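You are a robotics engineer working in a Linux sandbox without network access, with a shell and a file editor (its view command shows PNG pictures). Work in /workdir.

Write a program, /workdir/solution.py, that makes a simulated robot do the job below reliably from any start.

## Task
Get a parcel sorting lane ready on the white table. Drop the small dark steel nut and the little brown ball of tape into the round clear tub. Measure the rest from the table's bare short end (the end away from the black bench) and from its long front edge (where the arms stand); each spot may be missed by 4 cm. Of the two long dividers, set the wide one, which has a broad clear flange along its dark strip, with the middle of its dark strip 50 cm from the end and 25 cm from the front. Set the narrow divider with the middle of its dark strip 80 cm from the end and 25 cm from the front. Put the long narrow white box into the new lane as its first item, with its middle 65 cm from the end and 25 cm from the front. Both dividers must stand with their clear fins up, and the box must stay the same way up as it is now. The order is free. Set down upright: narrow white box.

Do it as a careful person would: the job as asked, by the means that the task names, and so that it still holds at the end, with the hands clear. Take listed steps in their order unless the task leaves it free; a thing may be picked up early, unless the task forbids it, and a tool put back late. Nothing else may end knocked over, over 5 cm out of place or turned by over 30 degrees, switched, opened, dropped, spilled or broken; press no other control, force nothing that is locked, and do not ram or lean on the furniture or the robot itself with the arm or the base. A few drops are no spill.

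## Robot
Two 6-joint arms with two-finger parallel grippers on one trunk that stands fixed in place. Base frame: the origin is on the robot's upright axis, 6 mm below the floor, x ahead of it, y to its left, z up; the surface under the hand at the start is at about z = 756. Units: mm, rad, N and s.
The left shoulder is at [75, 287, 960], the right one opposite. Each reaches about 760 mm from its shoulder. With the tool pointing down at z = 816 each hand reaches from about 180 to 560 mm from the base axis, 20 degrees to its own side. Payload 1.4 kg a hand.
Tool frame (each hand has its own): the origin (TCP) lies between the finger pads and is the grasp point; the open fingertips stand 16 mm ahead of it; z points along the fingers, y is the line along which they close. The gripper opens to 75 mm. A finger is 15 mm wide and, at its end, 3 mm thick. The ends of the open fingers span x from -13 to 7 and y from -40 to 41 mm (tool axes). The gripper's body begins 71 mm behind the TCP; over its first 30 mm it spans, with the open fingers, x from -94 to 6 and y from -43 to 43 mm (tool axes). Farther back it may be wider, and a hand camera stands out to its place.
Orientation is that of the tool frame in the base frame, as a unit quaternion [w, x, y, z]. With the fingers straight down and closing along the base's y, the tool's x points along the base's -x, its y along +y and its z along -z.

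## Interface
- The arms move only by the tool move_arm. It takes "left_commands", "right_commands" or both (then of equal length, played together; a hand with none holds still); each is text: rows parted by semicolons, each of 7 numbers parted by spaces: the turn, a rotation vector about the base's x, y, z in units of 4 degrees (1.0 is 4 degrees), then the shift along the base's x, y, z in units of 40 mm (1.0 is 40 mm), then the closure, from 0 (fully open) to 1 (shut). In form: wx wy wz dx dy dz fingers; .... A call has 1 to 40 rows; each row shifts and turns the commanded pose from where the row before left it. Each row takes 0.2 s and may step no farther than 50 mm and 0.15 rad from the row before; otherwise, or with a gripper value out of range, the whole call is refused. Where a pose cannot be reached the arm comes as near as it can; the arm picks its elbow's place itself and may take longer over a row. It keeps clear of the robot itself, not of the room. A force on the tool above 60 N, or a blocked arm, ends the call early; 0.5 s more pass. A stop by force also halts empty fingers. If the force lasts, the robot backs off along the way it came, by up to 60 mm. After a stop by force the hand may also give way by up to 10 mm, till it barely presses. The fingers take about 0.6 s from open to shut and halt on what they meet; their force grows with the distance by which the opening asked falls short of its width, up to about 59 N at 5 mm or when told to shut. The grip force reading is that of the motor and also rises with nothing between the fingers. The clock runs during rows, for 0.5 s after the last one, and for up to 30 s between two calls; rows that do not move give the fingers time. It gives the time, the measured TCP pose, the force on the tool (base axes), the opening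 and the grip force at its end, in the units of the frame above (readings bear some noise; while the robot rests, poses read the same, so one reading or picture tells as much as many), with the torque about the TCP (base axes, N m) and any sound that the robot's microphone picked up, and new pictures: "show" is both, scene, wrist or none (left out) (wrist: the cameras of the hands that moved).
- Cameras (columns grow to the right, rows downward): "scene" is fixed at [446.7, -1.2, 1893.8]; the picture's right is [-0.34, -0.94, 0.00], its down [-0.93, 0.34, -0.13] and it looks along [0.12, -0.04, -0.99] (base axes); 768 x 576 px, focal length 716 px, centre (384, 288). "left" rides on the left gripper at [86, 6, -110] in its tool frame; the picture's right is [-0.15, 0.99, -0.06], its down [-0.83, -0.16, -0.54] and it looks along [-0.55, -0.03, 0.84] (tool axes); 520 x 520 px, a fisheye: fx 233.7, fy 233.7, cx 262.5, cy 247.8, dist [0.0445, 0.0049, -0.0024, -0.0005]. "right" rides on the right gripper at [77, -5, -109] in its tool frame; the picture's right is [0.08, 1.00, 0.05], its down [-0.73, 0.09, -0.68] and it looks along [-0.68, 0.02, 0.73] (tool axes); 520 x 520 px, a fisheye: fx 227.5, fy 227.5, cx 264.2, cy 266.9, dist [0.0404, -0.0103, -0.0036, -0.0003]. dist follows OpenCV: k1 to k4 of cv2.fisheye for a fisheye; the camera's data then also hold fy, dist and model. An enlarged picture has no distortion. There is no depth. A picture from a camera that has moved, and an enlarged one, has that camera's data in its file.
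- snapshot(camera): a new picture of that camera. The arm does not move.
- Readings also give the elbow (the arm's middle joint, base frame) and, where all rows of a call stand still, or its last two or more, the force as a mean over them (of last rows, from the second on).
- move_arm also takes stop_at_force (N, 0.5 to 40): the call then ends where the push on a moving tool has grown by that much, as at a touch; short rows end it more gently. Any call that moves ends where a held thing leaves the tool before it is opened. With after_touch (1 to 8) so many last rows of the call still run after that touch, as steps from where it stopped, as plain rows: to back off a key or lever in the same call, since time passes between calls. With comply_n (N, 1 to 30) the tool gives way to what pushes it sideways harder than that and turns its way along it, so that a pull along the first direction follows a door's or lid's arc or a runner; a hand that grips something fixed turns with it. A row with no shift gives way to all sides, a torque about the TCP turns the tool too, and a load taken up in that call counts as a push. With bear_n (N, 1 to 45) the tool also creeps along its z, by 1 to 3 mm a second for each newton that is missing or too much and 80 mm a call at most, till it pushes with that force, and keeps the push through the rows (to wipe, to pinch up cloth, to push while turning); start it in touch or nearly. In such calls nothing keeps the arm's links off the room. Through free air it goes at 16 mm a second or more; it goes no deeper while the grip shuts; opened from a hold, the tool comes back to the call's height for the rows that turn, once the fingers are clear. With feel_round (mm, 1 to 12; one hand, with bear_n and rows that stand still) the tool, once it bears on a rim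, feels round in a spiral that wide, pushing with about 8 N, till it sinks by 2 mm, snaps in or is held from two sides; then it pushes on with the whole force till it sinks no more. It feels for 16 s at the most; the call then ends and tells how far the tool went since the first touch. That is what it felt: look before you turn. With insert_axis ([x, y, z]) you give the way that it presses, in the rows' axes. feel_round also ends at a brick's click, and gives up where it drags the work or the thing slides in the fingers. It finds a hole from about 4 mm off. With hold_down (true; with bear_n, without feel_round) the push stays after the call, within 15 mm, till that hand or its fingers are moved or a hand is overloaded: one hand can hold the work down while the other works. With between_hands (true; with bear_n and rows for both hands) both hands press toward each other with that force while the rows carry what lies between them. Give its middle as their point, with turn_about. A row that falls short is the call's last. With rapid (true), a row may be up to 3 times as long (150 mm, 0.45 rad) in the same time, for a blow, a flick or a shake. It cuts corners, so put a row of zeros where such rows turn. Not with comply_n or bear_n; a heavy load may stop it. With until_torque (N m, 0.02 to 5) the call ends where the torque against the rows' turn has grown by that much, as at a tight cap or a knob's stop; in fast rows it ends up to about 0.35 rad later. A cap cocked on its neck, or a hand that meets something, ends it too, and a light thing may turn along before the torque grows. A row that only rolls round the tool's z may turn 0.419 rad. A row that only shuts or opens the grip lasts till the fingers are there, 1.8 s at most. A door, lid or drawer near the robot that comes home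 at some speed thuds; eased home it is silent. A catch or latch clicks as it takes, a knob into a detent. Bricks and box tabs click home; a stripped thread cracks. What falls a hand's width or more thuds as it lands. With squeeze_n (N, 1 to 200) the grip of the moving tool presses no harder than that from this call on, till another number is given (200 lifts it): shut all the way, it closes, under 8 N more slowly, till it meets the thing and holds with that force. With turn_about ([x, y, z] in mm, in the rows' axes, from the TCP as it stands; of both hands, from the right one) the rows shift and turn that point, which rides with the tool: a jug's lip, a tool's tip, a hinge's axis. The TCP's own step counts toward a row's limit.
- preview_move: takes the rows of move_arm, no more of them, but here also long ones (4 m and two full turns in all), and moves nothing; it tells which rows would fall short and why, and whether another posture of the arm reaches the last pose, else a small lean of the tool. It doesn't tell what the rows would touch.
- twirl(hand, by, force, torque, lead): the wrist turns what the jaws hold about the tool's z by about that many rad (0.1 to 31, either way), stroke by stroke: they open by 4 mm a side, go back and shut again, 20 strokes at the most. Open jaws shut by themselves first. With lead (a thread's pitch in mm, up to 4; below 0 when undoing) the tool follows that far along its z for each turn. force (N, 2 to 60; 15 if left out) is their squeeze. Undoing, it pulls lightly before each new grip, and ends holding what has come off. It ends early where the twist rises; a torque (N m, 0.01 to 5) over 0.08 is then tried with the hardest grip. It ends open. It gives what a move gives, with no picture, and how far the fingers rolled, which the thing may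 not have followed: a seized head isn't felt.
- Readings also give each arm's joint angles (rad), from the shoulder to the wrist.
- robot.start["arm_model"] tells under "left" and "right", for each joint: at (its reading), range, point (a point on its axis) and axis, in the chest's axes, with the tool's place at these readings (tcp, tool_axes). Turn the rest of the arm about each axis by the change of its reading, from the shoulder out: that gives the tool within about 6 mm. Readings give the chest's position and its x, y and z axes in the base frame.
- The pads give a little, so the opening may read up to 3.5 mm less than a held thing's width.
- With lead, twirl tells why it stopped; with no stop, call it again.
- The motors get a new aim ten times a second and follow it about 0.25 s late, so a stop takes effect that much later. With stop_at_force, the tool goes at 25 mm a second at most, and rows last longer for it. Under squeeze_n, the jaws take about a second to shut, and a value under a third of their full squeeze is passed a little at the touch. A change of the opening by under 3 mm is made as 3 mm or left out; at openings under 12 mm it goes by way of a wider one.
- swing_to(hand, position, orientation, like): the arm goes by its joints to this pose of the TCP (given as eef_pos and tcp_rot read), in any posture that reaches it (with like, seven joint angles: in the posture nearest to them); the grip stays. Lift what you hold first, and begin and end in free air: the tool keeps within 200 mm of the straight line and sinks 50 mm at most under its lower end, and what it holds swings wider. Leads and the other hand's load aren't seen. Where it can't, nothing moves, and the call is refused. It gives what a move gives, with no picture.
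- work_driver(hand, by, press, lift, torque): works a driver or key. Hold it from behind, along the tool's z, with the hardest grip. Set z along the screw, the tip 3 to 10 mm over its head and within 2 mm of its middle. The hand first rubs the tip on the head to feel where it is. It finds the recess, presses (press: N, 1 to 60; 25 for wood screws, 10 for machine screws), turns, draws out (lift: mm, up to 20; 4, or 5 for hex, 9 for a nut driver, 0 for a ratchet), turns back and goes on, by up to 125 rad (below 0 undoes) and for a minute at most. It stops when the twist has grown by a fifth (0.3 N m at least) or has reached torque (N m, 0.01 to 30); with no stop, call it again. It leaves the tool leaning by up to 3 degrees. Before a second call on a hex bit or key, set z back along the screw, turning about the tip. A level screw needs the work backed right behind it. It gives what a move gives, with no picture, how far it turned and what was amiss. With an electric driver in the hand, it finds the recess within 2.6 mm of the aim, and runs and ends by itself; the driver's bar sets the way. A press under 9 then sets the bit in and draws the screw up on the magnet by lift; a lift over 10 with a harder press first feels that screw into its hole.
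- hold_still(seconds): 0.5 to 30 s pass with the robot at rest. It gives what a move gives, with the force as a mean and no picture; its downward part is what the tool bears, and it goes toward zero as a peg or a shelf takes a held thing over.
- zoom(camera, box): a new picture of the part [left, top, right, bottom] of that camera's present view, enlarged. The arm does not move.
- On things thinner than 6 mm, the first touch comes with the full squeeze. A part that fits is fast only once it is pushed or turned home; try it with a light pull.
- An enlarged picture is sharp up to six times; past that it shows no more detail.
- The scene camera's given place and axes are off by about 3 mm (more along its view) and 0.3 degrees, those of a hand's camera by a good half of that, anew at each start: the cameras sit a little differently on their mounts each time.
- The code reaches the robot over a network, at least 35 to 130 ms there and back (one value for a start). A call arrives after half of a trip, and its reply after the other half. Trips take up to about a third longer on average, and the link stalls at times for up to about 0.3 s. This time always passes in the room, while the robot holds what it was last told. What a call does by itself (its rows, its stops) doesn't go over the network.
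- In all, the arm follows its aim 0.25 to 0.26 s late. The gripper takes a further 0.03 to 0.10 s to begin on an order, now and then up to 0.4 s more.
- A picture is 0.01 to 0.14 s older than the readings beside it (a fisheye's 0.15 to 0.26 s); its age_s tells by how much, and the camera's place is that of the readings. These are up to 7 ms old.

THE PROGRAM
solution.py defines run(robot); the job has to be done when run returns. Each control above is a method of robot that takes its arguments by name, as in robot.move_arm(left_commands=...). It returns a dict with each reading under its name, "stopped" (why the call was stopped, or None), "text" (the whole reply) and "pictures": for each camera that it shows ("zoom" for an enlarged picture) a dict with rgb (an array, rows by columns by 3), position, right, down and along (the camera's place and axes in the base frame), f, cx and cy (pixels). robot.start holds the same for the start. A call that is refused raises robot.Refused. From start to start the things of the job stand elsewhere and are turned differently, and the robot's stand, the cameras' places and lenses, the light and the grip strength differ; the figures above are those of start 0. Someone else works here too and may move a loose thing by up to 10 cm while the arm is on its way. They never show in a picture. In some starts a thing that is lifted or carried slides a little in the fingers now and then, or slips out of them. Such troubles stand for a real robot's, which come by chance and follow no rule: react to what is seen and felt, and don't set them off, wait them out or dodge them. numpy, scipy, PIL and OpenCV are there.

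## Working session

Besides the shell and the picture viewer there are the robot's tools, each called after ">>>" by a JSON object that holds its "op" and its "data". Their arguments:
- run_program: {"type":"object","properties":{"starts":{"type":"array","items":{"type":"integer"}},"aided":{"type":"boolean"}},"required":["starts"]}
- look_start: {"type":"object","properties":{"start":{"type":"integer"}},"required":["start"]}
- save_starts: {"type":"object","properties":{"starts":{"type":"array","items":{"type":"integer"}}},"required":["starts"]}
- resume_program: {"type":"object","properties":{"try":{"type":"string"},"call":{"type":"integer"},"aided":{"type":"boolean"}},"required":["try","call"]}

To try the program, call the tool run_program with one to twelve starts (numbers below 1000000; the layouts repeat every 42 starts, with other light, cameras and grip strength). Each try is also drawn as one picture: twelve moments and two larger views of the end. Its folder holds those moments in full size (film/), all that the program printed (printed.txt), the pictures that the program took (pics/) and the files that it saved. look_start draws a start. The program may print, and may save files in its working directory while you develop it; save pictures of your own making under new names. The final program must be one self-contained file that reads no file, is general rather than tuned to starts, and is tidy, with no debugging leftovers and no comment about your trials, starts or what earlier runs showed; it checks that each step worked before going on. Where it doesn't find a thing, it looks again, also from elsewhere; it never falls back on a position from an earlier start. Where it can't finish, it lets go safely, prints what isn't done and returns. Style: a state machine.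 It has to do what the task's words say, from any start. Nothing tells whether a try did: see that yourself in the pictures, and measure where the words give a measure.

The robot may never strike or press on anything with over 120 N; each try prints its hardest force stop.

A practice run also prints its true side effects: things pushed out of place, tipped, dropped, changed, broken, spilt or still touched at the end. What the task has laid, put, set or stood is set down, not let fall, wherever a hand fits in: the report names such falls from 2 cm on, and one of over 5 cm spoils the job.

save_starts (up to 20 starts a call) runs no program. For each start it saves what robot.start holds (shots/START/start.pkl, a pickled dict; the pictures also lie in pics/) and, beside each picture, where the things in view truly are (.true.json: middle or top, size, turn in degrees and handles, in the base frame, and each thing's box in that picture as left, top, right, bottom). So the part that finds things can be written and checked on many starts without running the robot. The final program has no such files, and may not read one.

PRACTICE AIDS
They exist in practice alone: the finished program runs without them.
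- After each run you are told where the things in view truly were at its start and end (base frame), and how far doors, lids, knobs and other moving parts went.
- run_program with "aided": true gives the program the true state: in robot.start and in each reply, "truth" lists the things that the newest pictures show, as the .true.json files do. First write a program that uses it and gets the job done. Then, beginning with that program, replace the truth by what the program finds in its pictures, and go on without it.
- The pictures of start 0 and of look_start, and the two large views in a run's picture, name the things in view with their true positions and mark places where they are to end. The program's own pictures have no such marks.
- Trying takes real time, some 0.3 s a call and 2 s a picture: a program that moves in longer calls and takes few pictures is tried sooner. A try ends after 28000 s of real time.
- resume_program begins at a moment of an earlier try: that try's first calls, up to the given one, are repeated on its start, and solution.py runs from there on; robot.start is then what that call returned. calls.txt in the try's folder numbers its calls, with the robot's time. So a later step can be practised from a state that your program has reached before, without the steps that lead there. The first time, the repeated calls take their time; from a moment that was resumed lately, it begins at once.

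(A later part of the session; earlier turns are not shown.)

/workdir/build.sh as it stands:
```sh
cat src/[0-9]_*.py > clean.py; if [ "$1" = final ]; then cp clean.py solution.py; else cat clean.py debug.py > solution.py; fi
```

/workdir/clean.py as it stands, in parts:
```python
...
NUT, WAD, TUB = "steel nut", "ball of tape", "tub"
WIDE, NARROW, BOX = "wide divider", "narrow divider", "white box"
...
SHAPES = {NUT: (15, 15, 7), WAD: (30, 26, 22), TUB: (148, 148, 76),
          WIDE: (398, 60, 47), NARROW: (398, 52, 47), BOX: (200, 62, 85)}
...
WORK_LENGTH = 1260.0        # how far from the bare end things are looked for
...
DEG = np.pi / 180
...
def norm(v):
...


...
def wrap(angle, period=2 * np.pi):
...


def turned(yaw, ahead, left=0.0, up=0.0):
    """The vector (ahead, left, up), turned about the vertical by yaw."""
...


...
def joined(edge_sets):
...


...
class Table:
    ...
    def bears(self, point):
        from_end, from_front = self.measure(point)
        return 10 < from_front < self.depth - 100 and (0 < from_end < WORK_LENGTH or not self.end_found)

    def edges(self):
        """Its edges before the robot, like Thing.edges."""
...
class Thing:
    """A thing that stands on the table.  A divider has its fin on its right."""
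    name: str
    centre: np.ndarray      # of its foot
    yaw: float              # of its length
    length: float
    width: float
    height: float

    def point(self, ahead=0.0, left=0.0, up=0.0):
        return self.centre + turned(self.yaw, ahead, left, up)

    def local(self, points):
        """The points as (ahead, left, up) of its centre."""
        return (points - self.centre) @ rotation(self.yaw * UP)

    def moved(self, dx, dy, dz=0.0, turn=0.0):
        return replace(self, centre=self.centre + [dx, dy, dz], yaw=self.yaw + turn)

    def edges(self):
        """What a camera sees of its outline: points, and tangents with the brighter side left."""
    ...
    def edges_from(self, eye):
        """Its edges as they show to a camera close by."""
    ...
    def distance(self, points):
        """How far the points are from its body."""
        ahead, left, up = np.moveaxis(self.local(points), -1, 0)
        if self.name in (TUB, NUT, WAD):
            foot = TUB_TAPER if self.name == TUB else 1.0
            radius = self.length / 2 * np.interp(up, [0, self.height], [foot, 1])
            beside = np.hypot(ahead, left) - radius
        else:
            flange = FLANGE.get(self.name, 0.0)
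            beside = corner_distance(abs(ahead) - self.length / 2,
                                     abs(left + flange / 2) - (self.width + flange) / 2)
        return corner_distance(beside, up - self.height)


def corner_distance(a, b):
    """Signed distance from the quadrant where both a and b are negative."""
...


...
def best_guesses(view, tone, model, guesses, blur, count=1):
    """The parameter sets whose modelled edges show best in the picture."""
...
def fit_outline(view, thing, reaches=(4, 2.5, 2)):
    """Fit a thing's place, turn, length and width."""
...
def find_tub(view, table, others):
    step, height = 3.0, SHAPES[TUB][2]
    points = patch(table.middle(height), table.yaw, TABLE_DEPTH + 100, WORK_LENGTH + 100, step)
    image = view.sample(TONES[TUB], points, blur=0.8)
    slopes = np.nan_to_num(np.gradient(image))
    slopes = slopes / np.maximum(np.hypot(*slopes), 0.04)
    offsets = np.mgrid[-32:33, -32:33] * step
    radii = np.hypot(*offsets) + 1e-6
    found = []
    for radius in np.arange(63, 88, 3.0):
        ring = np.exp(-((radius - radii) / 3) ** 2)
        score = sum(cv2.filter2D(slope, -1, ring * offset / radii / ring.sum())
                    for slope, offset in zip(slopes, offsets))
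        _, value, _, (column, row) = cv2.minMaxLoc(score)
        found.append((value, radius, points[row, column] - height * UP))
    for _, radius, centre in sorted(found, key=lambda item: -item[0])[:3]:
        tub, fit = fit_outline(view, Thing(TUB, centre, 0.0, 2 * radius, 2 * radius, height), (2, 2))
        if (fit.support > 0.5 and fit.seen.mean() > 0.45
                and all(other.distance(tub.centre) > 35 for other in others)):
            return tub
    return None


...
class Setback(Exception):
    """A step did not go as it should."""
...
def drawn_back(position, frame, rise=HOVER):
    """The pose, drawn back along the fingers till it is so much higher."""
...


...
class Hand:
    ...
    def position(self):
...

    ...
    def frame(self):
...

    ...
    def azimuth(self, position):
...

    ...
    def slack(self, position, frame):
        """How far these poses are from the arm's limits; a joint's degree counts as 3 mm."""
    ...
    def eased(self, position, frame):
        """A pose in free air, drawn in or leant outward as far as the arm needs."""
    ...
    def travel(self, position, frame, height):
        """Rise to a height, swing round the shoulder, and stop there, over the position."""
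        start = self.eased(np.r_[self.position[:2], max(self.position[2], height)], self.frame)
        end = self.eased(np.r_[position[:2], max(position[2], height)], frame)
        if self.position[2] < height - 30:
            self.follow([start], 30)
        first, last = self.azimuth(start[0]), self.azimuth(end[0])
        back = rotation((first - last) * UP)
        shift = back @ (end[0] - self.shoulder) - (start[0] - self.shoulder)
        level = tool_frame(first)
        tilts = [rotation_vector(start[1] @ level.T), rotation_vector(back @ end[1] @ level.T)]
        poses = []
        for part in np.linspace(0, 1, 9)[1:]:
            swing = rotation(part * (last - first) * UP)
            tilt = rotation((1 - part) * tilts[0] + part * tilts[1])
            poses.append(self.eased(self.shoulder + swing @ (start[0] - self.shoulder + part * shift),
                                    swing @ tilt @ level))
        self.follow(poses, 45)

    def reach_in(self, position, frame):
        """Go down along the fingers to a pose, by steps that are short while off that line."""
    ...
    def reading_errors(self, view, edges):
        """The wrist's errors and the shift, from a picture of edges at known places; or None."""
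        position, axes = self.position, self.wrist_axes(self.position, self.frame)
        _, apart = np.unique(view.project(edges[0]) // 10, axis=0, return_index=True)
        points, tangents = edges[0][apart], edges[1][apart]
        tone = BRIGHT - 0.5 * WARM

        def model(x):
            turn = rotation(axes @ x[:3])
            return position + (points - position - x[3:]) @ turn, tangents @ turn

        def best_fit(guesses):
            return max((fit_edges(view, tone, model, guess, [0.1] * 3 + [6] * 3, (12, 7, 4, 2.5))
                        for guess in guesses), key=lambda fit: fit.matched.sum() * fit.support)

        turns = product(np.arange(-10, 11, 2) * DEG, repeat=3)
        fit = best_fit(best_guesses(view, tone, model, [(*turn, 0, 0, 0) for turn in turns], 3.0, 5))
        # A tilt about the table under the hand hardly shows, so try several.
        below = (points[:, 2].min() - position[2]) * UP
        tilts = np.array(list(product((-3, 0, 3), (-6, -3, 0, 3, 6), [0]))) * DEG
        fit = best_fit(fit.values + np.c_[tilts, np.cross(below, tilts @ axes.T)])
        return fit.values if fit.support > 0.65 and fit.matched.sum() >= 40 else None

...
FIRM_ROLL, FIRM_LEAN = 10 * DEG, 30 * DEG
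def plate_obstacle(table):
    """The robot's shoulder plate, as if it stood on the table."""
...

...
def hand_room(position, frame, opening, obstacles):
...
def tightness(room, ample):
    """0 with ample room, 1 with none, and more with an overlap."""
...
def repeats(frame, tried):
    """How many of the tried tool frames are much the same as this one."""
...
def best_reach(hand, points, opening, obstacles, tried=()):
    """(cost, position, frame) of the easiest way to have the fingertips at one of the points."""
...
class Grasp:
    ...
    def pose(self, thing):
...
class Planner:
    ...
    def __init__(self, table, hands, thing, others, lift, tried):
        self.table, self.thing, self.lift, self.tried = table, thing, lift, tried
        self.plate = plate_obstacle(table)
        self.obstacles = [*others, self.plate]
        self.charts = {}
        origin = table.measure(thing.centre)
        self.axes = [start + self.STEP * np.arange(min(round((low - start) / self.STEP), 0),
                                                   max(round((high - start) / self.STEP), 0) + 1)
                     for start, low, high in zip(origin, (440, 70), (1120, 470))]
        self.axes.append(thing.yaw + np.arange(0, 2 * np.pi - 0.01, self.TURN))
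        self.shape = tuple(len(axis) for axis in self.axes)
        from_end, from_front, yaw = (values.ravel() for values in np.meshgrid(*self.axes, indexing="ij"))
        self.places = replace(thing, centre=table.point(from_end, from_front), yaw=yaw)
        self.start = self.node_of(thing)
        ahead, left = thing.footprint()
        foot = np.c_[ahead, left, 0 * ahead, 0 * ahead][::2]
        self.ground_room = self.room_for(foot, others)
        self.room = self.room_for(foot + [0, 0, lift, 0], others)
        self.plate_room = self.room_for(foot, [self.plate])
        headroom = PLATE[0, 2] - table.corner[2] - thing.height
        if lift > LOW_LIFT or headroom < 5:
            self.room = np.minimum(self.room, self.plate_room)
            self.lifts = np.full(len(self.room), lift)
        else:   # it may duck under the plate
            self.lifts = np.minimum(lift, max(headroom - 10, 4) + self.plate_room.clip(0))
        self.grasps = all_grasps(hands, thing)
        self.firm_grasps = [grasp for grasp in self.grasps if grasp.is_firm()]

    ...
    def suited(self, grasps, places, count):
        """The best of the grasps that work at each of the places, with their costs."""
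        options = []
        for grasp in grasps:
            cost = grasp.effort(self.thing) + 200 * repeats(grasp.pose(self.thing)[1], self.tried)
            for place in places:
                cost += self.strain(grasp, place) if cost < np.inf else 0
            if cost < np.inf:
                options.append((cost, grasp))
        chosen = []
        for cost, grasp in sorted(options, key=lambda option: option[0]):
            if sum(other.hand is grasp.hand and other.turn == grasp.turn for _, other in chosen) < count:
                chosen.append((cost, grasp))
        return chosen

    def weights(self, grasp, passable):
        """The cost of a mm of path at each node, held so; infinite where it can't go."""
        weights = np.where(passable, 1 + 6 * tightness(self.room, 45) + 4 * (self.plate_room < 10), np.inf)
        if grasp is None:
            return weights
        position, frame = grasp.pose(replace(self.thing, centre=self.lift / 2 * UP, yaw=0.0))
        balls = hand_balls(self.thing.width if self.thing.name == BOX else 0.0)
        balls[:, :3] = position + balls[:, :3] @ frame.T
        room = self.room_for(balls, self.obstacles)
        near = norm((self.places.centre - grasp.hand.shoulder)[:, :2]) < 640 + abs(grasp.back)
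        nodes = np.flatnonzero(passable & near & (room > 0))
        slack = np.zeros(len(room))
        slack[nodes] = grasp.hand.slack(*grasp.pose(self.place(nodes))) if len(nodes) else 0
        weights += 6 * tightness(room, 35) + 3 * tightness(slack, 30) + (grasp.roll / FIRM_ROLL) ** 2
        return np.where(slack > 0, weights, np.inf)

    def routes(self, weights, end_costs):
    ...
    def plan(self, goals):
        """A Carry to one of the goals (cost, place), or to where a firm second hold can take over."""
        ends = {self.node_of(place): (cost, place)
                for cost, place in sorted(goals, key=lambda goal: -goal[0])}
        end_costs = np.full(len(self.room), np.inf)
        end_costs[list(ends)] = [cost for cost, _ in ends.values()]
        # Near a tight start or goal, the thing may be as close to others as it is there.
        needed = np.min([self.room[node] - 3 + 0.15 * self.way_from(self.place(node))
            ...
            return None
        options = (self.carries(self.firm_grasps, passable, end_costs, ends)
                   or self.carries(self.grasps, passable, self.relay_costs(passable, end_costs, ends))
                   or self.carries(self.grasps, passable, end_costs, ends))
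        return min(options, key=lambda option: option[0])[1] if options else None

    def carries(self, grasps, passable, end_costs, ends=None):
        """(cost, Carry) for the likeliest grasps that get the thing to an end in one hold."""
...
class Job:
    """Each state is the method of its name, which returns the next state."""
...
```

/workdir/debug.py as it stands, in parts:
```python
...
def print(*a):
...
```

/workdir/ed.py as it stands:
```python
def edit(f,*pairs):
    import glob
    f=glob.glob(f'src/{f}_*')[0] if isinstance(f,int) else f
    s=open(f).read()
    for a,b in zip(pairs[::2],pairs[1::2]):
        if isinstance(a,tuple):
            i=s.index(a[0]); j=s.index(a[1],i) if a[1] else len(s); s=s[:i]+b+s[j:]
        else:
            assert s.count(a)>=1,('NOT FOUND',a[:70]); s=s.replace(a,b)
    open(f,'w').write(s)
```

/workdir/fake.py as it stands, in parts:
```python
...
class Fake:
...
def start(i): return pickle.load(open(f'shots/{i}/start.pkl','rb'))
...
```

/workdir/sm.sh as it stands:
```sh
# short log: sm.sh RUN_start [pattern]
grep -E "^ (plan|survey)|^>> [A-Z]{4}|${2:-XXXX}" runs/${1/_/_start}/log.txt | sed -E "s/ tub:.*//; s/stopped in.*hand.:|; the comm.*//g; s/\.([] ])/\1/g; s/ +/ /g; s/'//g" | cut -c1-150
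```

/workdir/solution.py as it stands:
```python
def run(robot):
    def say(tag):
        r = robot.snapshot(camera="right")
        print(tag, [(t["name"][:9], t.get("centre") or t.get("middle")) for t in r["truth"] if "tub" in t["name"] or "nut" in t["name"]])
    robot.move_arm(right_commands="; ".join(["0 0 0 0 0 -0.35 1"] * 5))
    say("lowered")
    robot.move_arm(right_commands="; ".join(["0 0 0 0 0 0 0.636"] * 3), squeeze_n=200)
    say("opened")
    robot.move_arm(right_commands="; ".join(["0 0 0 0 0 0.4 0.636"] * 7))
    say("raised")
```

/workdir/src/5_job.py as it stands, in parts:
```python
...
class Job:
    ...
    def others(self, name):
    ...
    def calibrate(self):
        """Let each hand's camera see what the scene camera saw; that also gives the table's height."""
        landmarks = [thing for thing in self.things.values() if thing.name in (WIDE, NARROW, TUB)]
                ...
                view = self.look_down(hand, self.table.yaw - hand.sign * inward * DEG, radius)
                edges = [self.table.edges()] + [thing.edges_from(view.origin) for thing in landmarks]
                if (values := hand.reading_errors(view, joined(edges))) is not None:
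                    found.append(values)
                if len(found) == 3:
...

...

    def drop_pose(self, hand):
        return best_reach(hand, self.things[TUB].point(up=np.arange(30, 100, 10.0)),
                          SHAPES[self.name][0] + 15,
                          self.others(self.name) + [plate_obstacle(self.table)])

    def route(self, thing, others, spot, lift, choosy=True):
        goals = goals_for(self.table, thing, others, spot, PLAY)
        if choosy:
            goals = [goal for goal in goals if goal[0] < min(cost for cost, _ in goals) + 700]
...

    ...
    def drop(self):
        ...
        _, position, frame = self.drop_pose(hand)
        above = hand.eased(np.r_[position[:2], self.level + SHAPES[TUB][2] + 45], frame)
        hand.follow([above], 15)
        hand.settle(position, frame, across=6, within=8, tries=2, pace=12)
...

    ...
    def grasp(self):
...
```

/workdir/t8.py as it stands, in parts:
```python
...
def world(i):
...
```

```bash
cd /workdir && python - <<'EOF'
from ed import edit
edit(1,'''    height: float

    def point(self, ahead''','''    height: float
    hollow: bool = False    # only its wall counts as its body

    def point(self, ahead''','''        return corner_distance(beside, up - self.height)''','''        return corner_distance(abs(beside) if self.hollow else beside, up - self.height)''',
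'''        return 10 < from_front < self.depth - 100 and (0 < from_end < WORK_LENGTH or not self.end_found)
''','''        along = 0 < from_end < WORK_LENGTH or not self.end_found
        return along and 10 < from_front < self.depth - 100
''')
edit(2,'''        tub, fit = fit_outline(view, Thing(TUB, centre, 0.0, 2 * radius, 2 * radius, height), (2, 2))
''','''        guess = Thing(TUB, centre, 0.0, 2 * radius, 2 * radius, height)
        tub, fit = fit_outline(view, guess, (2, 2))
''')
edit(3,'''            poses.append(self.eased(self.shoulder + swing @ (start[0] - self.shoulder + part * shift),
                                    swing @ tilt @ level))
''','''            reach = swing @ (start[0] - self.shoulder + part * shift)
            poses.append(self.eased(self.shoulder + reach, swing @ tilt @ level))
''','''        turns = product(np.arange(-10, 11, 2) * DEG, repeat=3)
        fit = best_fit(best_guesses(view, tone, model, [(*turn, 0, 0, 0) for turn in turns], 3.0, 5))
''','''        turns = [(*turn, 0, 0, 0) for turn in product(np.arange(-10, 11, 2) * DEG, repeat=3)]
        fit = best_fit(best_guesses(view, tone, model, turns, 3.0, 5))
''')
edit(4,'''        from_end, from_front, yaw = (values.ravel() for values in np.meshgrid(*self.axes, indexing="ij"))
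''','''        from_end, from_front, yaw = map(np.ravel, np.meshgrid(*self.axes, indexing="ij"))
''','''            if sum(other.hand is grasp.hand and other.turn == grasp.turn for _, other in chosen) < count:
''','''            alike = sum(other.hand is grasp.hand and other.turn == grasp.turn for _, other in chosen)
            if alike < count:
''','''        weights = np.where(passable, 1 + 6 * tightness(self.room, 45) + 4 * (self.plate_room < 10), np.inf)
''','''        weights = 1 + 6 * tightness(self.room, 45) + 4 * (self.plate_room < 10)
        weights[~passable] = np.inf
''','''        weights += 6 * tightness(room, 35) + 3 * tightness(slack, 30) + (grasp.roll / FIRM_ROLL) ** 2
''','''        weights += 6 * tightness(room, 35) + 3 * tightness(slack, 30)
        weights += (grasp.roll / FIRM_ROLL) ** 2
''','"""A Carry to one of the goals (cost, place), or to where a firm second hold can take over."""','"""A Carry to one of the goals (cost, place), or to where a firm hold can take over."""',
'''        options = (self.carries(self.firm_grasps, passable, end_costs, ends)
                   or self.carries(self.grasps, passable, self.relay_costs(passable, end_costs, ends))
                   or self.carries(self.grasps, passable, end_costs, ends))
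''','''        options = self.carries(self.firm_grasps, passable, end_costs, ends)
        if not options:
            relay_costs = self.relay_costs(passable, end_costs, ends)
            options = (self.carries(self.grasps, passable, relay_costs)
                       or self.carries(self.grasps, passable, end_costs, ends))
''')
edit(5,('    def drop_pose(','    def route('),'''    def drop_pose(self, hand):
        """As low in the tub as the hand fits."""
        tub = self.things[TUB]
        obstacles = [replace(thing, hollow=thing is tub) for thing in self.others(self.name)]
        return best_reach(hand, tub.point(up=np.arange(28, 100, 8.0)), SHAPES[self.name][1] + 12,
                          obstacles + [plate_obstacle(self.table)])

''','''        above = hand.eased(np.r_[position[:2], self.level + SHAPES[TUB][2] + 45], frame)
''','''        rise = self.level + self.things[TUB].height + 45 - position[2]
        above = hand.eased(*drawn_back(position, frame, rise))
''','''"""Let each hand's camera see what the scene camera saw; that also gives the table's height."""''','''"""Match each hand's camera to the scene camera; that also gives the table's height."""''',
'''                edges = [self.table.edges()] + [thing.edges_from(view.origin) for thing in landmarks]
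                if (values := hand.reading_errors(view, joined(edges))) is not None:
''','''                edges = [thing.edges_from(view.origin) for thing in landmarks]
                values = hand.reading_errors(view, joined([self.table.edges(), *edges]))
                if values is not None:
''')
EOF
sh build.sh; awk 'length>100{print FILENAME":"FNR": "$0}' src/*.py; cat > t23.py <<'EOF'
from t8 import *
for i,dx in [(i,0) for i in range(0,42,3)]+[(19,0),(29,0),(19,60),(19,100),(29,100)]:
    tb,W,H=world(i); j=Job(Fake(start(i))); j.table=tb; j.things=W; W[TUB]=W[TUB].moved(dx,0); h=j.hands[1]; s=f'{i} r{norm((W[TUB].centre-h.shoulder)[:2]):.0f}'
    for j.name in (NUT,WAD):
        c,p,f=j.drop_pose(h); a=drawn_back(p,f,j.level+W[TUB].height+45-p[2]); e=h.eased(*a)
        s+=f' | tip{(p+13*f[:,2])[2]-j.level:.0f} lean{np.degrees(np.arccos(-f[2,2])):.0f} sw{wrap(np.arctan2(-f[0,1],f[1,1])-h.azimuth(p))/DEG:.0f} slack{h.slack(p,f):.0f} room{hand_room(p,f,30,[replace(W[TUB],hollow=True)]):.0f} e{norm(e[0]-a[0]):.0f}'
    print(s)
EOF
python t23.py; for r in 61 91; do grep -B9 "came down" runs/016_start$r/log.txt | cut -c1-130 | sed -E 's/ +/ /g; s/\] \[[^]]*\] w/] w/'; done
```

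```text
src/4_planning.py:175:             alike = sum(other.hand is grasp.hand and other.turn == grasp.turn for _, other in chosen)
0 r631 | tip51 lean40 sw0 slack29 room26 e0 | tip51 lean40 sw0 slack29 room26 e0
3 r584 | tip28 lean30 sw0 slack36 room21 e0 | tip36 lean30 sw0 slack35 room26 e0
6 r506 | tip28 lean15 sw0 slack46 room37 e0 | tip28 lean15 sw0 slack46 room37 e0
9 r558 | tip28 lean25 sw0 slack42 room26 e0 | tip28 lean25 sw0 slack42 room26 e0
12 r517 | tip28 lean15 sw0 slack36 room34 e0 | tip28 lean15 sw0 slack36 room34 e0
15 r372 | tip28 lean5 sw0 slack137 room27 e0 | tip28 lean5 sw0 slack137 room27 e0
18 r581 | tip28 lean30 sw0 slack40 room25 e0 | tip28 lean30 sw0 slack40 room25 e0
21 r508 | tip28 lean10 sw0 slack24 room24 e0 | tip28 lean10 sw0 slack24 room24 e0
24 r540 | tip28 lean20 sw0 slack37 room29 e0 | tip28 lean20 sw0 slack37 room29 e0
27 r540 | tip28 lean20 sw0 slack35 room28 e0 | tip28 lean20 sw0 slack35 room28 e0
30 r562 | tip28 lean25 sw0 slack37 room32 e0 | tip28 lean25 sw0 slack37 room32 e0
33 r474 | tip28 lean10 sw0 slack57 room28 e0 | tip28 lean10 sw0 slack57 room28 e0
36 r476 | tip28 lean10 sw0 slack56 room25 e0 | tip28 lean10 sw0 slack56 room25 e0
39 r557 | tip28 lean25 sw0 slack42 room28 e0 | tip28 lean25 sw0 slack42 room28 e0
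19 r652 | tip51 lean45 sw0 slack29 room27 e0 | tip51 lean45 sw0 slack29 room27 e0
29 r631 | tip51 lean40 sw0 slack30 room23 e0 | tip51 lean40 sw0 slack30 room23 e0
19 r712 | tip43 lean45 sw0 slack-30 room20 e0 | tip43 lean45 sw0 slack-30 room20 e0
19 r752 | tip43 lean45 sw0 slack-70 room20 e32 | tip43 lean45 sw0 slack-70 room20 e32
29 r727 | tip51 lean45 sw0 slack-46 room18 e8 | tip51 lean45 sw0 slack-46 room18 e8
 follow r 1 [454.3 138.3 792.9] err [-9.1 -7.3 3. ] w 44.5 F [-0.6 0.4 -2.2] REACH
 follow r 1 [454.3 138.3 792.9] err [-9. -7.2 2.7] w 44.5 F [ 0.5 -0.8 -1.7] REACH
 follow r 1 [454.4 138.3 792.6] err [-8.5 -7.1 3. ] w 44.5 F [-0.1 -0.1 -2.2] REACH
 follow r 1 [454.4 138.3 792.6] err [-8.6 -7.1 2.7] w 44.5 F [-0.8 0.7 -1.5] REACH
 follow r 1 [454.6 138.3 792.3] err [-8.5 -7.1 3.1] w 44.5 F [ 0.3 0.4 -2.1] REACH
 follow r 1 [454.6 138.3 792.4] err [-8. -7.2 3. ] w 44.5 F [-0.5 0.4 -2.1] REACH
 follow r 1 [454.6 138.3 792.4] err [-7.7 -7.2 2.9] w 44.5 F [-0.8 0.4 -1. ] REACH
 follow r 1 [454.6 138.3 792.3] err [-7.8 -7.2 3.1] w 44.5 F [-0.9 -0.8 -0.1] REACH
 follow r 1 [454.6 138.3 792.4] err [-7. -6.6 3. ] w 44.5 F [-0.4 0.5 -0.1] REACH
>> GRASP: the fingers came down on something
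 follow l 1 [649.1 382.1 828.9] err [2.4 0.5 2.8] w 75.0 F [9.3 3. 5.9] 
 follow l 1 [649.2 382.2 828.7] err [ 0.4 -0.2 2.8] w 75.0 F [-3.7 -0.8 3.3] 
 follow l 1 [652.7 383.1 819.6] err [ 1.7 -0.1 10.8] w 75.0 F [-6.7 -1.4 3.9] 
 follow l 1 [649.7 382.3 827.4] err [6.3 1.1 2.5] w 75.0 F [7.9 1.8 5.8] 
 follow l 1 [649.9 382.4 826.9] err [4.8 1.3 3. ] w 75.0 F [3.3 0.4 6.6] 
 follow l 1 [649.9 382.4 826.9] err [3.1 0.2 2.5] w 75.0 F [ 0. -0.2 6.3] 
 follow l 1 [650.1 382.4 826.4] err [2.3 0.6 3.2] w 75.0 F [-1.6 -0.4 6.5] 
 follow l 1 [650. 382.4 826.6] err [2. 0. 2.4] w 75.0 F [3.8 1.1 7.4] 
 follow l 1 [650.8 382.6 824.4] err [1.1 1.1 4.8] w 75.0 F [3.8 1.4 8.3] 
>> GRASP: the fingers came down on something
```

```bash
cd /workdir && grep -B28 -A8 "came down" runs/016_start61/log.txt | cut -c1-130 | sed -E 's/ +/ /g' | awk 'NR<=17 || NR>=28'; grep -c REACH runs/01[2-6]_*/log.txt | grep -v ":0"; grep -rhi "reach" runs/00[1-7]_*/printed.txt | cut -c1-400 | head -3
```

```text
 follow r 1 [429.6 136.9 838.4] err [-0.2 3.5 3.1] [ 0.4 -0.1 -0.1] w 44.5 F [2.9 4.1 2.2] 
 follow r 1 [429.6 136.9 838.4] err [-2.6 -2.6 -9.2] [-1. 0.6 -0.3] w 44.5 F [ 0.6 2. -0.3] 
 close wide divider (([ 0.4, 17.4, 11.3]), (0.6), (59.9)) ['20/37', '20/37', '31/37'] [v16]
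 follow r 1 [437.1 136.2 825.4] err [5. 0.3 6.4] [ 0.2 -0.8 0.1] w 44.5 F [-2.8 -4.8 0.7] 
 follow r 1 [437.1 136.2 825.4] err [-0.4 -2.9 -9.9] [-1.2 0.4 -0.3] w 44.5 F [4. 2.6 0.1] 
 follow r 1 [437.1 136.2 825.4] err [-0.5 -0.8 -3.1] [-0. 0.2 -0.2] w 44.5 F [ 4. 5.6 -0.5] 
 close wide divider (([0.9, 5.7, 4.7]), (0.2), (59.9)) ['33/41', '33/41', '33/41'] [v17]
 follow r 1 [437.2 135.9 825.4] err [ 1. 2.1 15.8] [ 1.7 -1.1 -0.1] w 44.5 F [-1.4 -1.5 1.1] 
 follow r 1 [437.2 135.9 825.4] err [ -2.9 -3.9 -10.1] [-0.8 0.5 0.3] w 44.5 F [ 0. -1.1 0.4] 
 follow r 1 [437.2 135.9 825.4] err [ -2.9 -3.9 -10.1] [-0.8 0.5 0.3] w 44.5 F [-1.1 -1.6 0.6] REACH
 follow r 1 [437.2 135.9 825.4] err [-1. -2.1 -2. ] [-0. -0.1 -0.3] w 44.5 F [-1.9 -2.3 2.1] REACH
 close wide divider (([1.8, 1.3, 1.4]), (-0.0), (59.9)) ['29/41', '33/41', '33/41'] [v18]
 follow r 1 [442.2 136.6 815.9] err [-8. -3.1 5.9] [ 0. -0.1 0.1] w 44.5 F [-0.1 -0.5 -0.3] REACH
 follow r 1 [443.8 136.8 812.8] err [-10.4 -5.5 -0.6] [-0.7 0.3 0.2] w 44.5 F [-0.6 0.5 -1.3] REACH
 follow r 1 [445.7 137.1 809.2] err [-9.8 -5.7 -7.9] [-0.9 0.5 0.3] w 44.5 F [-0.2 -0.1 -2.5] REACH
 follow r 1 [451.4 137.9 798.3] err [-14.2 -7. 0.7] [-0.9 0.5 0.1] w 44.5 F [ 0.1 -0.2 -2.6] REACH
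 follow r 1 [452.7 138. 796. ] err [-13.1 -6.1 2. ] [-0.7 0.1 0.1] w 44.5 F [-1.5 -0.7 -2.3] REACH
 follow r 1 [454.6 138.3 792.4] err [-7. -6.6 3. ] [ 0.1 -0.4 0.4] w 44.5 F [-0.4 0.5 -0.1] REACH
>> GRASP: the fingers came down on something
 fingers 44.0 -> 44.5 0.1 [448.2 131.1 795.7]
 follow r 1 [433.5 128.9 823.2] err [ 2.7 -2.8 -1.3] [ 0.3 -0. 0.3] w 44.5 F [-5.4 -8. -1.6] 
 follow r 1 [410.8 125.6 865.7] err [-0.1 1.9 -1.7] [-0.1 0.4 0.1] w 44.5 F [ 0.1 -1.6 -2.5] 
 follow r 1 [389.2 120.5 961.4] err [2.5 1. 3. ] [ 0.2 -0.1 -0.3] w 44.5 F [ 7.6 12.8 4.8] 
 follow r 8 [ 68.2 -534.9 961.4] err [-3.1 0. 8. ] [-1.1 -0.2 -0.1] w 44.5 F [ 1.3 1.1 -0.3] 
 survey 190.4 wide [814. 399.]1 narro[882. 399.]-0 white[1044. 425.]88 tub[321. 480.]-7 tub:['ball of tape', 'steel nut']
 plan wide divider right turn 0 back 120 lean 28 roll 0 n 22 to [500. 250.] lift 22.0 22.0
>> Taking the wide divider with the right hand.
runs/015_start35/log.txt:4
runs/016_start61/log.txt:38
runs/016_start73/log.txt:1
{'stopped': None, 'text': 'left hand would fall short: row 1 (row 1: joint 4 at its end (1 is at the shoulder); short by 240.0 mm and 0.0 rad; no clear posture reaches the last pose from here)', 'left hand would fall short': 'row 1 (row 1: joint 4 at its end (1 is at the shoulder); short by 240.0 mm and 0.0 rad; no clear posture reaches the last pose from here)', 'truth': [{'name': 'steel nut', 'c
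right hand out of reach, approached as far as the arm can: row 2 (row 2: the arm can't take that pose from this posture; short by 10.0 mm and 0.0 rad)
```

```bash
cd /workdir && python - <<'EOF'
from ed import edit
edit(3,'''    def reach_in(self, position, frame):
        """Go down along the fingers to a pose, by steps that are short while off that line."""''','''    def reach_in(self, position, frame, across):
        """Go down along the fingers to a pose; slowly while more than so far off that line."""''',
'''            step = np.interp(abs((position - self.position) @ frame[:, 1]), [1.5, 3], [12, 3])
        raise Setback("the fingers came down on something")''','''            aside = abs((position - self.position) @ frame[:, 1])
            step = np.interp(aside, [across, 2 * across], [12, 3])
        raise Setback("the fingers do not get down far enough")''')
edit(4,'''            alike = sum(other.hand is grasp.hand and other.turn == grasp.turn for _, other in chosen)
            if alike < count:
''','''            kinds = [(other.hand, other.turn) for _, other in chosen]
            if kinds.count((grasp.hand, grasp.turn)) < count:
''','''    def suited(self''','''    def failures(self, grasp):
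        return repeats(grasp.pose(self.thing)[1], self.tried)

    def suited(self''','200 * repeats(grasp.pose(self.thing)[1], self.tried)\n','200 * self.failures(grasp)\n',
'''        options = self.carries(self.firm_grasps, passable, end_costs, ends)
''','''        trusted = [grasp for grasp in self.firm_grasps if self.failures(grasp) < 2]
        options = self.carries(trusted, passable, end_costs, ends)
''')
edit(5,'hand.reach_in(position, frame)','hand.reach_in(position, frame, across=1.5 if thing.name == BOX else 6)',
('    def drop_pose(','    def route('),'''    def drop_pose(self, hand):
        """As low in the tub as the hand fits; over its near side, if the arm gets no farther."""
        tub = self.things[TUB]
        heights = np.arange(28, 101, 8.0)
        nearer = np.interp(heights, [tub.height, heights[-1]], [0, 0.28 * tub.width])
        points = tub.centre + turned(hand.azimuth(tub.centre), -nearer, 0, heights)
        obstacles = [replace(thing, hollow=thing is tub) for thing in self.others(self.name)]
        return best_reach(hand, points, SHAPES[self.name][1] + 12,
                          obstacles + [plate_obstacle(self.table)])

''')
EOF
sh build.sh; python t23.py | tail -6; python t21.py 0 19 29 7; python -m pyflakes clean.py 2>&1 | head; for c in $(grep -oE "^[A-Z_, ]+ =" clean.py | tr -d ',=' ); do n=$(grep -cw $c clean.py); [ $n -lt 2 ] && echo unused $c; done; for f in $(grep -oE "def [a-z_]+" clean.py | cut -c5- | sort -u); do n=$(grep -cw $f clean.py); [ $n -lt 2 ] && echo unused $f; done
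```

```text
39 r557 | tip28 lean25 sw0 slack42 room28 e0 | tip28 lean25 sw0 slack42 room28 e0
19 r652 | tip91 lean40 sw0 slack32 room39 e0 | tip91 lean40 sw0 slack32 room39 e0
29 r631 | tip51 lean40 sw0 slack30 room23 e0 | tip51 lean40 sw0 slack30 room23 e0
19 r712 | tip99 lean45 sw0 slack3 room37 e0 | tip99 lean45 sw0 slack3 room37 e0
19 r752 | tip99 lean45 sw0 slack-36 room37 e40 | tip99 lean45 sw0 slack-36 room37 e40
29 r727 | tip99 lean45 sw0 slack-12 room29 e8 | tip99 lean45 sw0 slack-12 room29 e8
19 |wi l40/15 |wi r0/0 |wh l0/15/8 |na l0/15  3s
29 |wi r0/28 |wh l20/46 |wh r0/0 |na l80/28  3s
7 |wi r40/28 |wh l0/0/-22 |wh l0/28 |na l40/15  3s
python3.13: No module named pyflakes
unused calibrate
unused choose
unused finish
unused locate
unused pinch
unused recover
unused search
unused set_down
unused survey
```

>>> {"op": "run_program", "data": {"starts": [103,113,118,87,111,128,131,138]}}

```text
start 103: the program ran to its end; ended at 371 s after 235 calls; force stops 0; side effects: none; picture: runs/019_start103/film.png
truly, at the start (base frame, mm): steel nut middle [593.0, -262.0, 756.0], turned -75.0 degrees; clear tub middle [712.0, -288.0, 787.0], turned -84.0 degrees; tape wad middle [532.0, -156.0, 762.0], turned -158.0 degrees; wide lane divider middle [582.0, 167.0, 776.0], turned -83.0 degrees; third lane top [522.0, -148.0, 752.0], turned -84.0 degrees; narrow white box middle [578.0, 428.0, 792.0], turned 5.0 degrees; second lane edge top [437.0, -16.0, 752.0], turned -84.0 degrees; lane divider middle [572.0, 258.0, 776.0], turned -84.0 degrees; second lane top [531.0, 135.0, 752.0], turned -84.0 degrees
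truly, at the end (base frame, mm): steel nut middle [675.0, -286.0, 759.0], turned -64.0 degrees; clear tub middle [712.0, -288.0, 787.0], turned -84.0 degrees; tape wad middle [738.0, -277.0, 766.0], turned 175.0 degrees; wide lane divider middle [469.0, -176.0, 776.0], turned -84.0 degrees; third lane top [522.0, -148.0, 752.0], turned -84.0 degrees; narrow white box middle [459.0, 14.0, 792.0], turned 96.0 degrees; second lane edge top [437.0, -16.0, 752.0], turned -84.0 degrees; lane divider middle [438.0, 150.0, 776.0], turned -83.0 degrees; second lane top [531.0, 135.0, 752.0], turned -84.0 degrees
Looking for the table's bare end
narro[805. 251.]0 white[663. 256.]180 tub[337. 474.]-6 wide [502. 247.]-0 tub:['ball of tape', 'steel nut'] [1, 1, 2, 1, 1] cpu 33

start 113: the program ran to its end; ended at 381 s after 231 calls; force stops 0; side effects: none; picture: runs/019_start113/film.png
truly, at the start (base frame, mm): steel nut middle [617.0, -224.0, 757.0], turned 87.0 degrees; clear tub middle [663.0, -486.0, 793.0], turned -96.0 degrees; tape wad middle [494.0, -395.0, 762.0], turned -139.0 degrees; wide lane divider middle [573.0, -88.0, 776.0], turned 73.0 degrees; third lane top [503.0, -308.0, 753.0], turned -96.0 degrees; narrow white box middle [714.0, 249.0, 796.0], turned -65.0 degrees; second lane edge top [448.0, -162.0, 753.0], turned -96.0 degrees; lane divider middle [642.0, 78.0, 776.0], turned -96.0 degrees; second lane top [571.0, -34.0, 753.0], turned -96.0 degrees
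truly, at the end (base frame, mm): steel nut middle [637.0, -478.0, 761.0], turned 109.0 degrees; clear tub middle [663.0, -486.0, 793.0], turned -96.0 degrees; tape wad middle [700.0, -468.0, 768.0], turned 158.0 degrees; wide lane divider middle [454.0, -253.0, 776.0], turned 84.0 degrees; third lane top [503.0, -308.0, 753.0], turned -96.0 degrees; narrow white box middle [469.0, -134.0, 796.0], turned -97.0 degrees; second lane edge top [448.0, -162.0, 753.0], turned -96.0 degrees; lane divider middle [482.0, 10.0, 776.0], turned -97.0 degrees; second lane top [571.0, -34.0, 753.0], turned -96.0 degrees
PINCH: the hand's camera does not see the steel nut
wide [502. 250.]-180 narro[798. 251.]-1 white[649. 252.]-1 tub[317. 485.]6 tub:['ball of tape', 'steel nut'] [2, 1, 1, 2, 1] cpu 30

start 118: the program ran to its end; ended at 353 s after 221 calls; force stops 0; side effects: none; picture: runs/019_start118/film.png
truly, at the start (base frame, mm): steel nut middle [598.0, -176.0, 754.0], turned 178.0 degrees; clear tub middle [493.0, -356.0, 786.0], turned -121.0 degrees; tape wad middle [356.0, -187.0, 760.0], turned 70.0 degrees; wide lane divider middle [389.0, 52.0, 774.0], turned -76.0 degrees; third lane top [480.0, -168.0, 750.0], turned -87.0 degrees; narrow white box middle [411.0, 400.0, 794.0], turned -142.0 degrees; second lane edge top [402.0, -32.0, 750.0], turned -87.0 degrees; lane divider middle [436.0, 228.0, 774.0], turned -87.0 degrees; second lane top [505.0, 114.0, 750.0], turned -87.0 degrees
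truly, at the end (base frame, mm): steel nut middle [487.0, -357.0, 757.0], turned 173.0 degrees; clear tub middle [493.0, -356.0, 786.0], turned -121.0 degrees; tape wad middle [498.0, -398.0, 763.0], turned 176.0 degrees; wide lane divider middle [423.0, -170.0, 774.0], turned -87.0 degrees; third lane top [480.0, -168.0, 750.0], turned -87.0 degrees; narrow white box middle [418.0, 6.0, 794.0], turned -86.0 degrees; second lane edge top [402.0, -32.0, 750.0], turned -87.0 degrees; lane divider middle [412.0, 153.0, 774.0], turned -87.0 degrees; second lane top [505.0, 114.0, 750.0], turned -87.0 degrees
PINCH: the hand's camera does not see the steel nut
wide [506. 246.]0 narro[806. 257.]-0 white[655. 251.]-179 tub[291. 308.]-3 tub:['ball of tape', 'steel nut'] [2, 1, 1, 2, 1] cpu 30

start 87: the program ran to its end; ended at 854 s after 526 calls; force stops 0; side effects: none; picture: runs/019_start87/film.png
truly, at the start (base frame, mm): clear tub middle [631.0, -422.0, 792.0], turned -108.0 degrees; tape wad middle [411.0, -158.0, 765.0], turned -86.0 degrees; wide lane divider middle [486.0, 85.0, 779.0], turned -98.0 degrees; third lane top [570.0, -161.0, 756.0], turned -86.0 degrees; narrow white box middle [641.0, 343.0, 797.0], turned 92.0 degrees; second lane edge top [491.0, -26.0, 756.0], turned -86.0 degrees; lane divider middle [527.0, 235.0, 779.0], turned -86.0 degrees; second lane top [591.0, 122.0, 756.0], turned -86.0 degrees
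truly, at the end (base frame, mm): clear tub middle [631.0, -422.0, 792.0], turned -108.0 degrees; tape wad middle [649.0, -444.0, 769.0], turned -151.0 degrees; wide lane divider middle [520.0, -162.0, 782.0], turned -86.0 degrees; third lane top [570.0, -161.0, 756.0], turned -86.0 degrees; narrow white box middle [504.0, 0.0, 797.0], turned 94.0 degrees; lane divider middle [491.0, 150.0, 779.0], turned -86.0 degrees; second lane top [591.0, 122.0, 756.0], turned -86.0 degrees
PINCH: the fingers, 0.8 mm apart, do not hold the steel nut
PINCH: the fingers, 0.0 mm apart, do not hold the steel nut
PINCH: the fingers, 0.0 mm apart, do not hold the steel nut
PINCH: the fingers, 0.1 mm apart, do not hold the steel nut
PINCH: the fingers came down on something
PINCH: the hand's camera does not see the steel nut
PINCH: the fingers, 0.0 mm apart, do not hold the steel nut
PINCH: the hand's camera does not see the steel nut
PINCH: the fingers, 0.0 mm apart, do not hold the steel nut
PINCH: the fingers, 0.0 mm apart, do not hold the steel nut
Looking for the steel nut
Looking for the steel nut
Looking for the steel nut
Looking for the steel nut
steel nut: NOT DONE
wide [510. 256.]-0 narro[802. 247.]0 white[647. 250.]-0 tub[216. 348.]-4 steel[789. 576.]-4 tub:['ball of tape'] [10, 1, 1, 2, 1] cpu 47

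start 111: the program ran to its end; ended at 555 s after 371 calls; force stops 0; side effects: none; picture: runs/019_start111/film.png
truly, at the start (base frame, mm): steel nut middle [595.0, -88.0, 761.0], turned -52.0 degrees; clear tub middle [600.0, -308.0, 794.0], turned -85.0 degrees; tape wad middle [638.0, -32.0, 767.0], turned 92.0 degrees; wide lane divider middle [625.0, 108.0, 781.0], turned -88.0 degrees; third lane top [534.0, -169.0, 758.0], turned -84.0 degrees; narrow white box middle [525.0, 417.0, 801.0], turned 155.0 degrees; second lane edge top [449.0, -37.0, 758.0], turned -84.0 degrees; lane divider middle [546.0, 233.0, 781.0], turned -84.0 degrees; second lane top [542.0, 114.0, 758.0], turned -84.0 degrees
truly, at the end (base frame, mm): steel nut middle [612.0, -308.0, 765.0], turned -59.0 degrees; clear tub middle [600.0, -308.0, 794.0], turned -85.0 degrees; tape wad middle [583.0, -345.0, 772.0], turned -169.0 degrees; wide lane divider middle [480.0, -181.0, 781.0], turned -84.0 degrees; third lane top [534.0, -169.0, 758.0], turned -84.0 degrees; narrow white box middle [455.0, -7.0, 801.0], turned 96.0 degrees; lane divider middle [444.0, 142.0, 781.0], turned -84.0 degrees; second lane top [542.0, 114.0, 758.0], turned -84.0 degrees
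PINCH: the right arm was stopped: stopped in row 4 (right hand): the held thing left the tool; the commanded pose is now the measured one
PINCH: the fingers, 0.0 mm apart, do not hold the ball of tape
PINCH: the fingers, 0.0 mm apart, do not hold the ball of tape
wide [500. 248.]-0 narro[802. 250.]-0 white[649. 237.]-0 tub[334. 355.]-6 tub:['ball of tape', 'steel nut'] [1, 4, 2, 1, 1] cpu 34

start 128: the program ran to its end; ended at 371 s after 228 calls; force stops 0; side effects: none; picture: runs/019_start128/film.png
truly, at the start (base frame, mm): steel nut middle [417.0, -223.0, 758.0], turned 174.0 degrees; clear tub middle [457.0, -397.0, 791.0], turned 157.0 degrees; tape wad middle [478.0, -180.0, 764.0], turned 155.0 degrees; wide lane divider middle [394.0, 74.0, 778.0], turned -90.0 degrees; third lane top [529.0, -232.0, 754.0], turned -90.0 degrees; narrow white box middle [483.0, 266.0, 795.0], turned -78.0 degrees; second lane edge top [459.0, -92.0, 754.0], turned -90.0 degrees; lane divider middle [394.0, 166.0, 778.0], turned -90.0 degrees; second lane top [570.0, 48.0, 754.0], turned -90.0 degrees
truly, at the end (base frame, mm): steel nut middle [453.0, -400.0, 762.0], turned 167.0 degrees; clear tub middle [457.0, -397.0, 791.0], turned 157.0 degrees; tape wad middle [485.0, -379.0, 766.0], turned 111.0 degrees; wide lane divider middle [478.0, -235.0, 778.0], turned -90.0 degrees; third lane top [529.0, -232.0, 754.0], turned -90.0 degrees; narrow white box middle [476.0, -53.0, 795.0], turned -90.0 degrees; second lane edge top [459.0, -92.0, 754.0], turned -90.0 degrees; lane divider middle [476.0, 96.0, 778.0], turned -90.0 degrees; second lane top [570.0, 48.0, 754.0], turned -90.0 degrees
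Looking for the table's bare end
PINCH: the hand's camera does not see the steel nut
wide [491. 252.]-0 narro[799. 249.]0 white[645. 249.]-0 tub[301. 233.]0 tub:['ball of tape', 'steel nut'] [2, 1, 1, 2, 1] cpu 32

start 131: the program ran to its end; ended at 315 s after 184 calls; force stops 0; side effects: none; picture: runs/019_start131/film.png
truly, at the start (base frame, mm): steel nut middle [548.0, -311.0, 750.0], turned 29.0 degrees; clear tub middle [572.0, -514.0, 787.0], turned -79.0 degrees; tape wad middle [439.0, -288.0, 756.0], turned 139.0 degrees; wide lane divider middle [586.0, 14.0, 770.0], turned -92.0 degrees; third lane top [503.0, -260.0, 746.0], turned -94.0 degrees; narrow white box middle [550.0, 295.0, 792.0], turned -54.0 degrees; second lane edge top [442.0, -116.0, 746.0], turned -94.0 degrees; lane divider middle [582.0, 133.0, 770.0], turned -94.0 degrees; second lane top [560.0, 17.0, 746.0], turned -94.0 degrees
truly, at the end (base frame, mm): steel nut middle [583.0, -519.0, 754.0], turned -66.0 degrees; clear tub middle [572.0, -514.0, 787.0], turned -79.0 degrees; tape wad middle [554.0, -524.0, 760.0], turned 159.0 degrees; wide lane divider middle [449.0, -251.0, 770.0], turned -93.0 degrees; third lane top [503.0, -260.0, 746.0], turned -94.0 degrees; narrow white box middle [467.0, -72.0, 792.0], turned -93.0 degrees; second lane edge top [442.0, -116.0, 746.0], turned -94.0 degrees; lane divider middle [472.0, 66.0, 770.0], turned -94.0 degrees; second lane top [560.0, 17.0, 746.0], turned -94.0 degrees
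wide [510. 248.]0 narro[803. 251.]-0 white[662. 247.]0 tub[225. 387.]4 tub:['ball of tape', 'steel nut'] [1, 1, 1, 1, 1] cpu 26

start 138: the program ran to its end; ended at 293 s after 177 calls; force stops 0; side effects: none; picture: runs/019_start138/film.png
truly, at the start (base frame, mm): steel nut middle [571.0, -166.0, 757.0], turned 74.0 degrees; clear tub middle [571.0, -377.0, 793.0], turned 101.0 degrees; tape wad middle [393.0, -134.0, 763.0], turned 108.0 degrees; wide lane divider middle [576.0, -21.0, 777.0], turned -86.0 degrees; third lane top [471.0, -226.0, 754.0], turned -96.0 degrees; narrow white box middle [641.0, 318.0, 796.0], turned 59.0 degrees; second lane edge top [416.0, -80.0, 754.0], turned -96.0 degrees; lane divider middle [556.0, 165.0, 777.0], turned -96.0 degrees; second lane top [540.0, 48.0, 754.0], turned -96.0 degrees
truly, at the end (base frame, mm): steel nut middle [566.0, -371.0, 761.0], turned 53.0 degrees; clear tub middle [571.0, -377.0, 793.0], turned 101.0 degrees; tape wad middle [608.0, -384.0, 767.0], turned -52.0 degrees; wide lane divider middle [425.0, -210.0, 777.0], turned -96.0 degrees; third lane top [471.0, -226.0, 754.0], turned -96.0 degrees; narrow white box middle [440.0, -45.0, 796.0], turned 83.0 degrees; second lane edge top [416.0, -80.0, 754.0], turned -96.0 degrees; lane divider middle [451.0, 106.0, 777.0], turned -96.0 degrees; second lane top [540.0, 48.0, 754.0], turned -96.0 degrees
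wide [513. 257.]-0 narro[805. 249.]-0 white[651. 254.]179 tub[336. 421.]6 tub:['ball of tape', 'steel nut'] [1, 1, 1, 1, 1] cpu 26
```

```bash
cd /workdir && grep -E "calib|camshift|table" runs/019_start87/log.txt | cut -c1-100; bash sm.sh 019_87 "spot|fingers 0" | sed -E 's/wide.*ball \[[^]]*\][-0-9]*//' | grep -v ">>" | head -42; grep -E "spot" -m1 -A24 runs/019_start87/log.txt | cut -c1-130 | sed -E 's/ +/ /g; s/\] \[[^]]*\] w/] w/'
```

```text
  camshift [-1.4  1.1] ['24/24']
  calib left [-0.3  0.1 -1.2  0.3 -0.9 -1.1] (95, 102) [v0]
  calib left [-0.3  0.4 -0.9 -1.4  0.5  1.4] (85, 88) [v1]
  calib left [-0.7  0.3 -0.9 -2.5  2.6  0.3] (80, 81) [v2]
  camshift [1.  0.4] ['24/24']
  calib right [  3.   -1.3  -3.6   1.2 -12.7  -0.7] (69, 77) [v3]
  calib right [ 2.8 -1.1 -3.4 -5.  -5.4 -1.4] (100, 103) [v4]
  calib right [ 2.8 -1.6 -3.5 -4.3 -1.8 -0. ] (71, 73) [v5]
 table [ 298.  -662.4  750.2] 4.06 706 True
 survey 51.5  steel[502 402]-4
 spot steel nut [10.9 3.4 0 ] [v6]
 spot steel nut [-12.6 -13.4 0 ] [v7]
 spot steel nut [-10.2 7.8 0 ] [v8]
 spot steel nut [2.2 1.8 0 ] [v9]
 fingers 0 -> 0.8 0.0 [ 656.6 -135.5 767.7]
 survey 109.3  steel[502 407]-4
 spot steel nut [22.3 0.6 0 ] [v10]
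 spot steel nut [-29.5 3.1 0 ] [v11]
 spot steel nut [-9.1 -1.2 0 ] [v12]
 spot steel nut [0 0 0] [v13]
 fingers 0 -> 0.0 0.1 [ 665.1 -131.5 767.4]
 survey 168.8  steel[505 410]-4
 spot steel nut [14.3 7.7 0 ] [v14]
 spot steel nut [-18.4 -17 0 ] [v15]
 spot steel nut [-7 4.8 0 ] [v16]
 spot steel nut [-3.3 -0.9 0 ] [v17]
 fingers 0 -> 0.0 0.0 [ 669.3 -131.7 767.2]
 survey 226.6  steel[508 416]-4
 spot steel nut [17.9 5.5 0 ] [v19]
 spot steel nut [-20 -16.2 0 ] [v20]
 spot steel nut [-11.9 7 0 ] [v21]
 spot steel nut [-0.3 1 0 ] [v22]
 fingers 0 -> 0.1 0.1 [ 670.7 -129.2 767.3]
 survey 285.3  steel[505 418]-4
 spot steel nut [27.3 -4.4 0 ] [v23]
 survey 321.6  steel[504 419]-4
 spot steel nut [12 19 0] [v24]
 spot steel nut None [v25]
 survey 356.1  steel[501 416]-4
 spot steel nut [18.3 0.3 0 ] [v26]
 spot steel nut [-22.2 -5 0 ] [v27]
 spot steel nut [-9.6 4.3 0 ] [v28]
 spot steel nut [-3.3 2.8 0 ] [v29]
 fingers 0 -> 0.0 0.7 [ 674.7 -134.8 767.6]
 survey 415.4  steel[499 419]-4
 spot steel nut [11.1 11.8 0 ] [v30]
 spot steel nut None [v31]
 survey 449.0  steel[501 413]-4
 spot steel nut [18.5 5.6 0 ] [v32]
 spot steel nut [-21.1 -15.2 0 ] [v33]
 spot steel nut [-11.7 7.2 0 ] [v34]
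 spot steel nut [10.9 3.4 0. ] [v6]
 follow r 1 [ 655.9 -135. 794.3] err [ 2. -2.9 0.9] w 42.0 F [-9.4 -2.7 1.1] 
 follow r 1 [ 655.9 -135. 794.3] err [-1.9 0.5 -8.6] w 42.0 F [3.5 0.2 0.4] 
 follow r 1 [ 655.9 -135. 794.3] err [-1.9 0.2 -8.1] w 42.0 F [ 5.6 0.8 -0.4] 
 follow r 1 [ 655.9 -135. 772.3] err [-2.6 0.8 12. ] w 42.0 F [7.3 2.5 2.5] 
 follow r 1 [ 655.9 -135. 764.3] err [-1.1 -0.6 18.8] w 41.9 F [-0.7 0. 7.9] 
 nudge -5.0 [ 654.6 -135.5 782.6] F [0.9 0.5 9.3]
 nudge -5.0 [ 654.5 -135.3 782.3] F [ 1.6 1.1 12. ]
 nudge 10.199999999999932 [ 654.6 -135.5 783. ] F [3.5 0.9 8.6]
 spot steel nut [-12.6 -13.4 0. ] [v7]
 follow r 1 [ 655.9 -135. 794.3] err [ 2.9 11. -27.6] w 41.9 F [ 7.5 4.1 -0.8] 
 follow r 1 [ 655.9 -135. 794.3] err [ -3.5 -10.2 -9.1] w 42.0 F [ 5.4 2. -0.8] 
 follow r 1 [ 655.9 -135. 794.3] err [ 1.8 -5. 2. ] w 42.0 F [-0.5 -0.5 -1.3] 
 follow r 1 [ 655.9 -135. 772.3] err [ 3.1 1.2 14.5] w 42.0 F [1.9 0. 0.9] 
 follow r 1 [ 655.9 -135. 764.3] err [2.3 1.3 4.4] w 42.0 F [ 1.5 -0.3 0. ] 
 nudge -5.0 [ 658.6 -133.4 765. ] F [-0.9 0.2 1.9]
 nudge -5.0 [ 658.8 -133.2 764.6] F [1.6 0.3 3.1]
 nudge -5.0 [ 658.7 -133.6 763.9] F [-2.9 -0.5 6. ]
 nudge 11.200000000000045 [ 658.7 -134.2 764.7] F [-7.9 -1. 3.3]
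 spot steel nut [-10.2 7.8 0. ] [v8]
 follow r 1 [ 655.9 -135. 794.3] err [ -3.6 0.1 -20.2] w 42.0 F [ 1.5 -0.2 -1.4] 
 follow r 1 [ 655.9 -135. 794.3] err [-1.1 -0.4 0.6] w 42.0 F [-1.8 -0.3 -2.2] 
 follow r 1 [ 655.9 -135. 772.3] err [ 3.3 1. 15.2] w 42.0 F [3.4 0.9 0.8] 
 follow r 1 [ 655.9 -135. 764.3] err [ 2.3 -0.9 5.4] w 42.0 F [-11.6 -3.9 2.5] 
 nudge -5.0 [ 657. -134.8 767.2] F [-1.1 -0.2 2.7]
```

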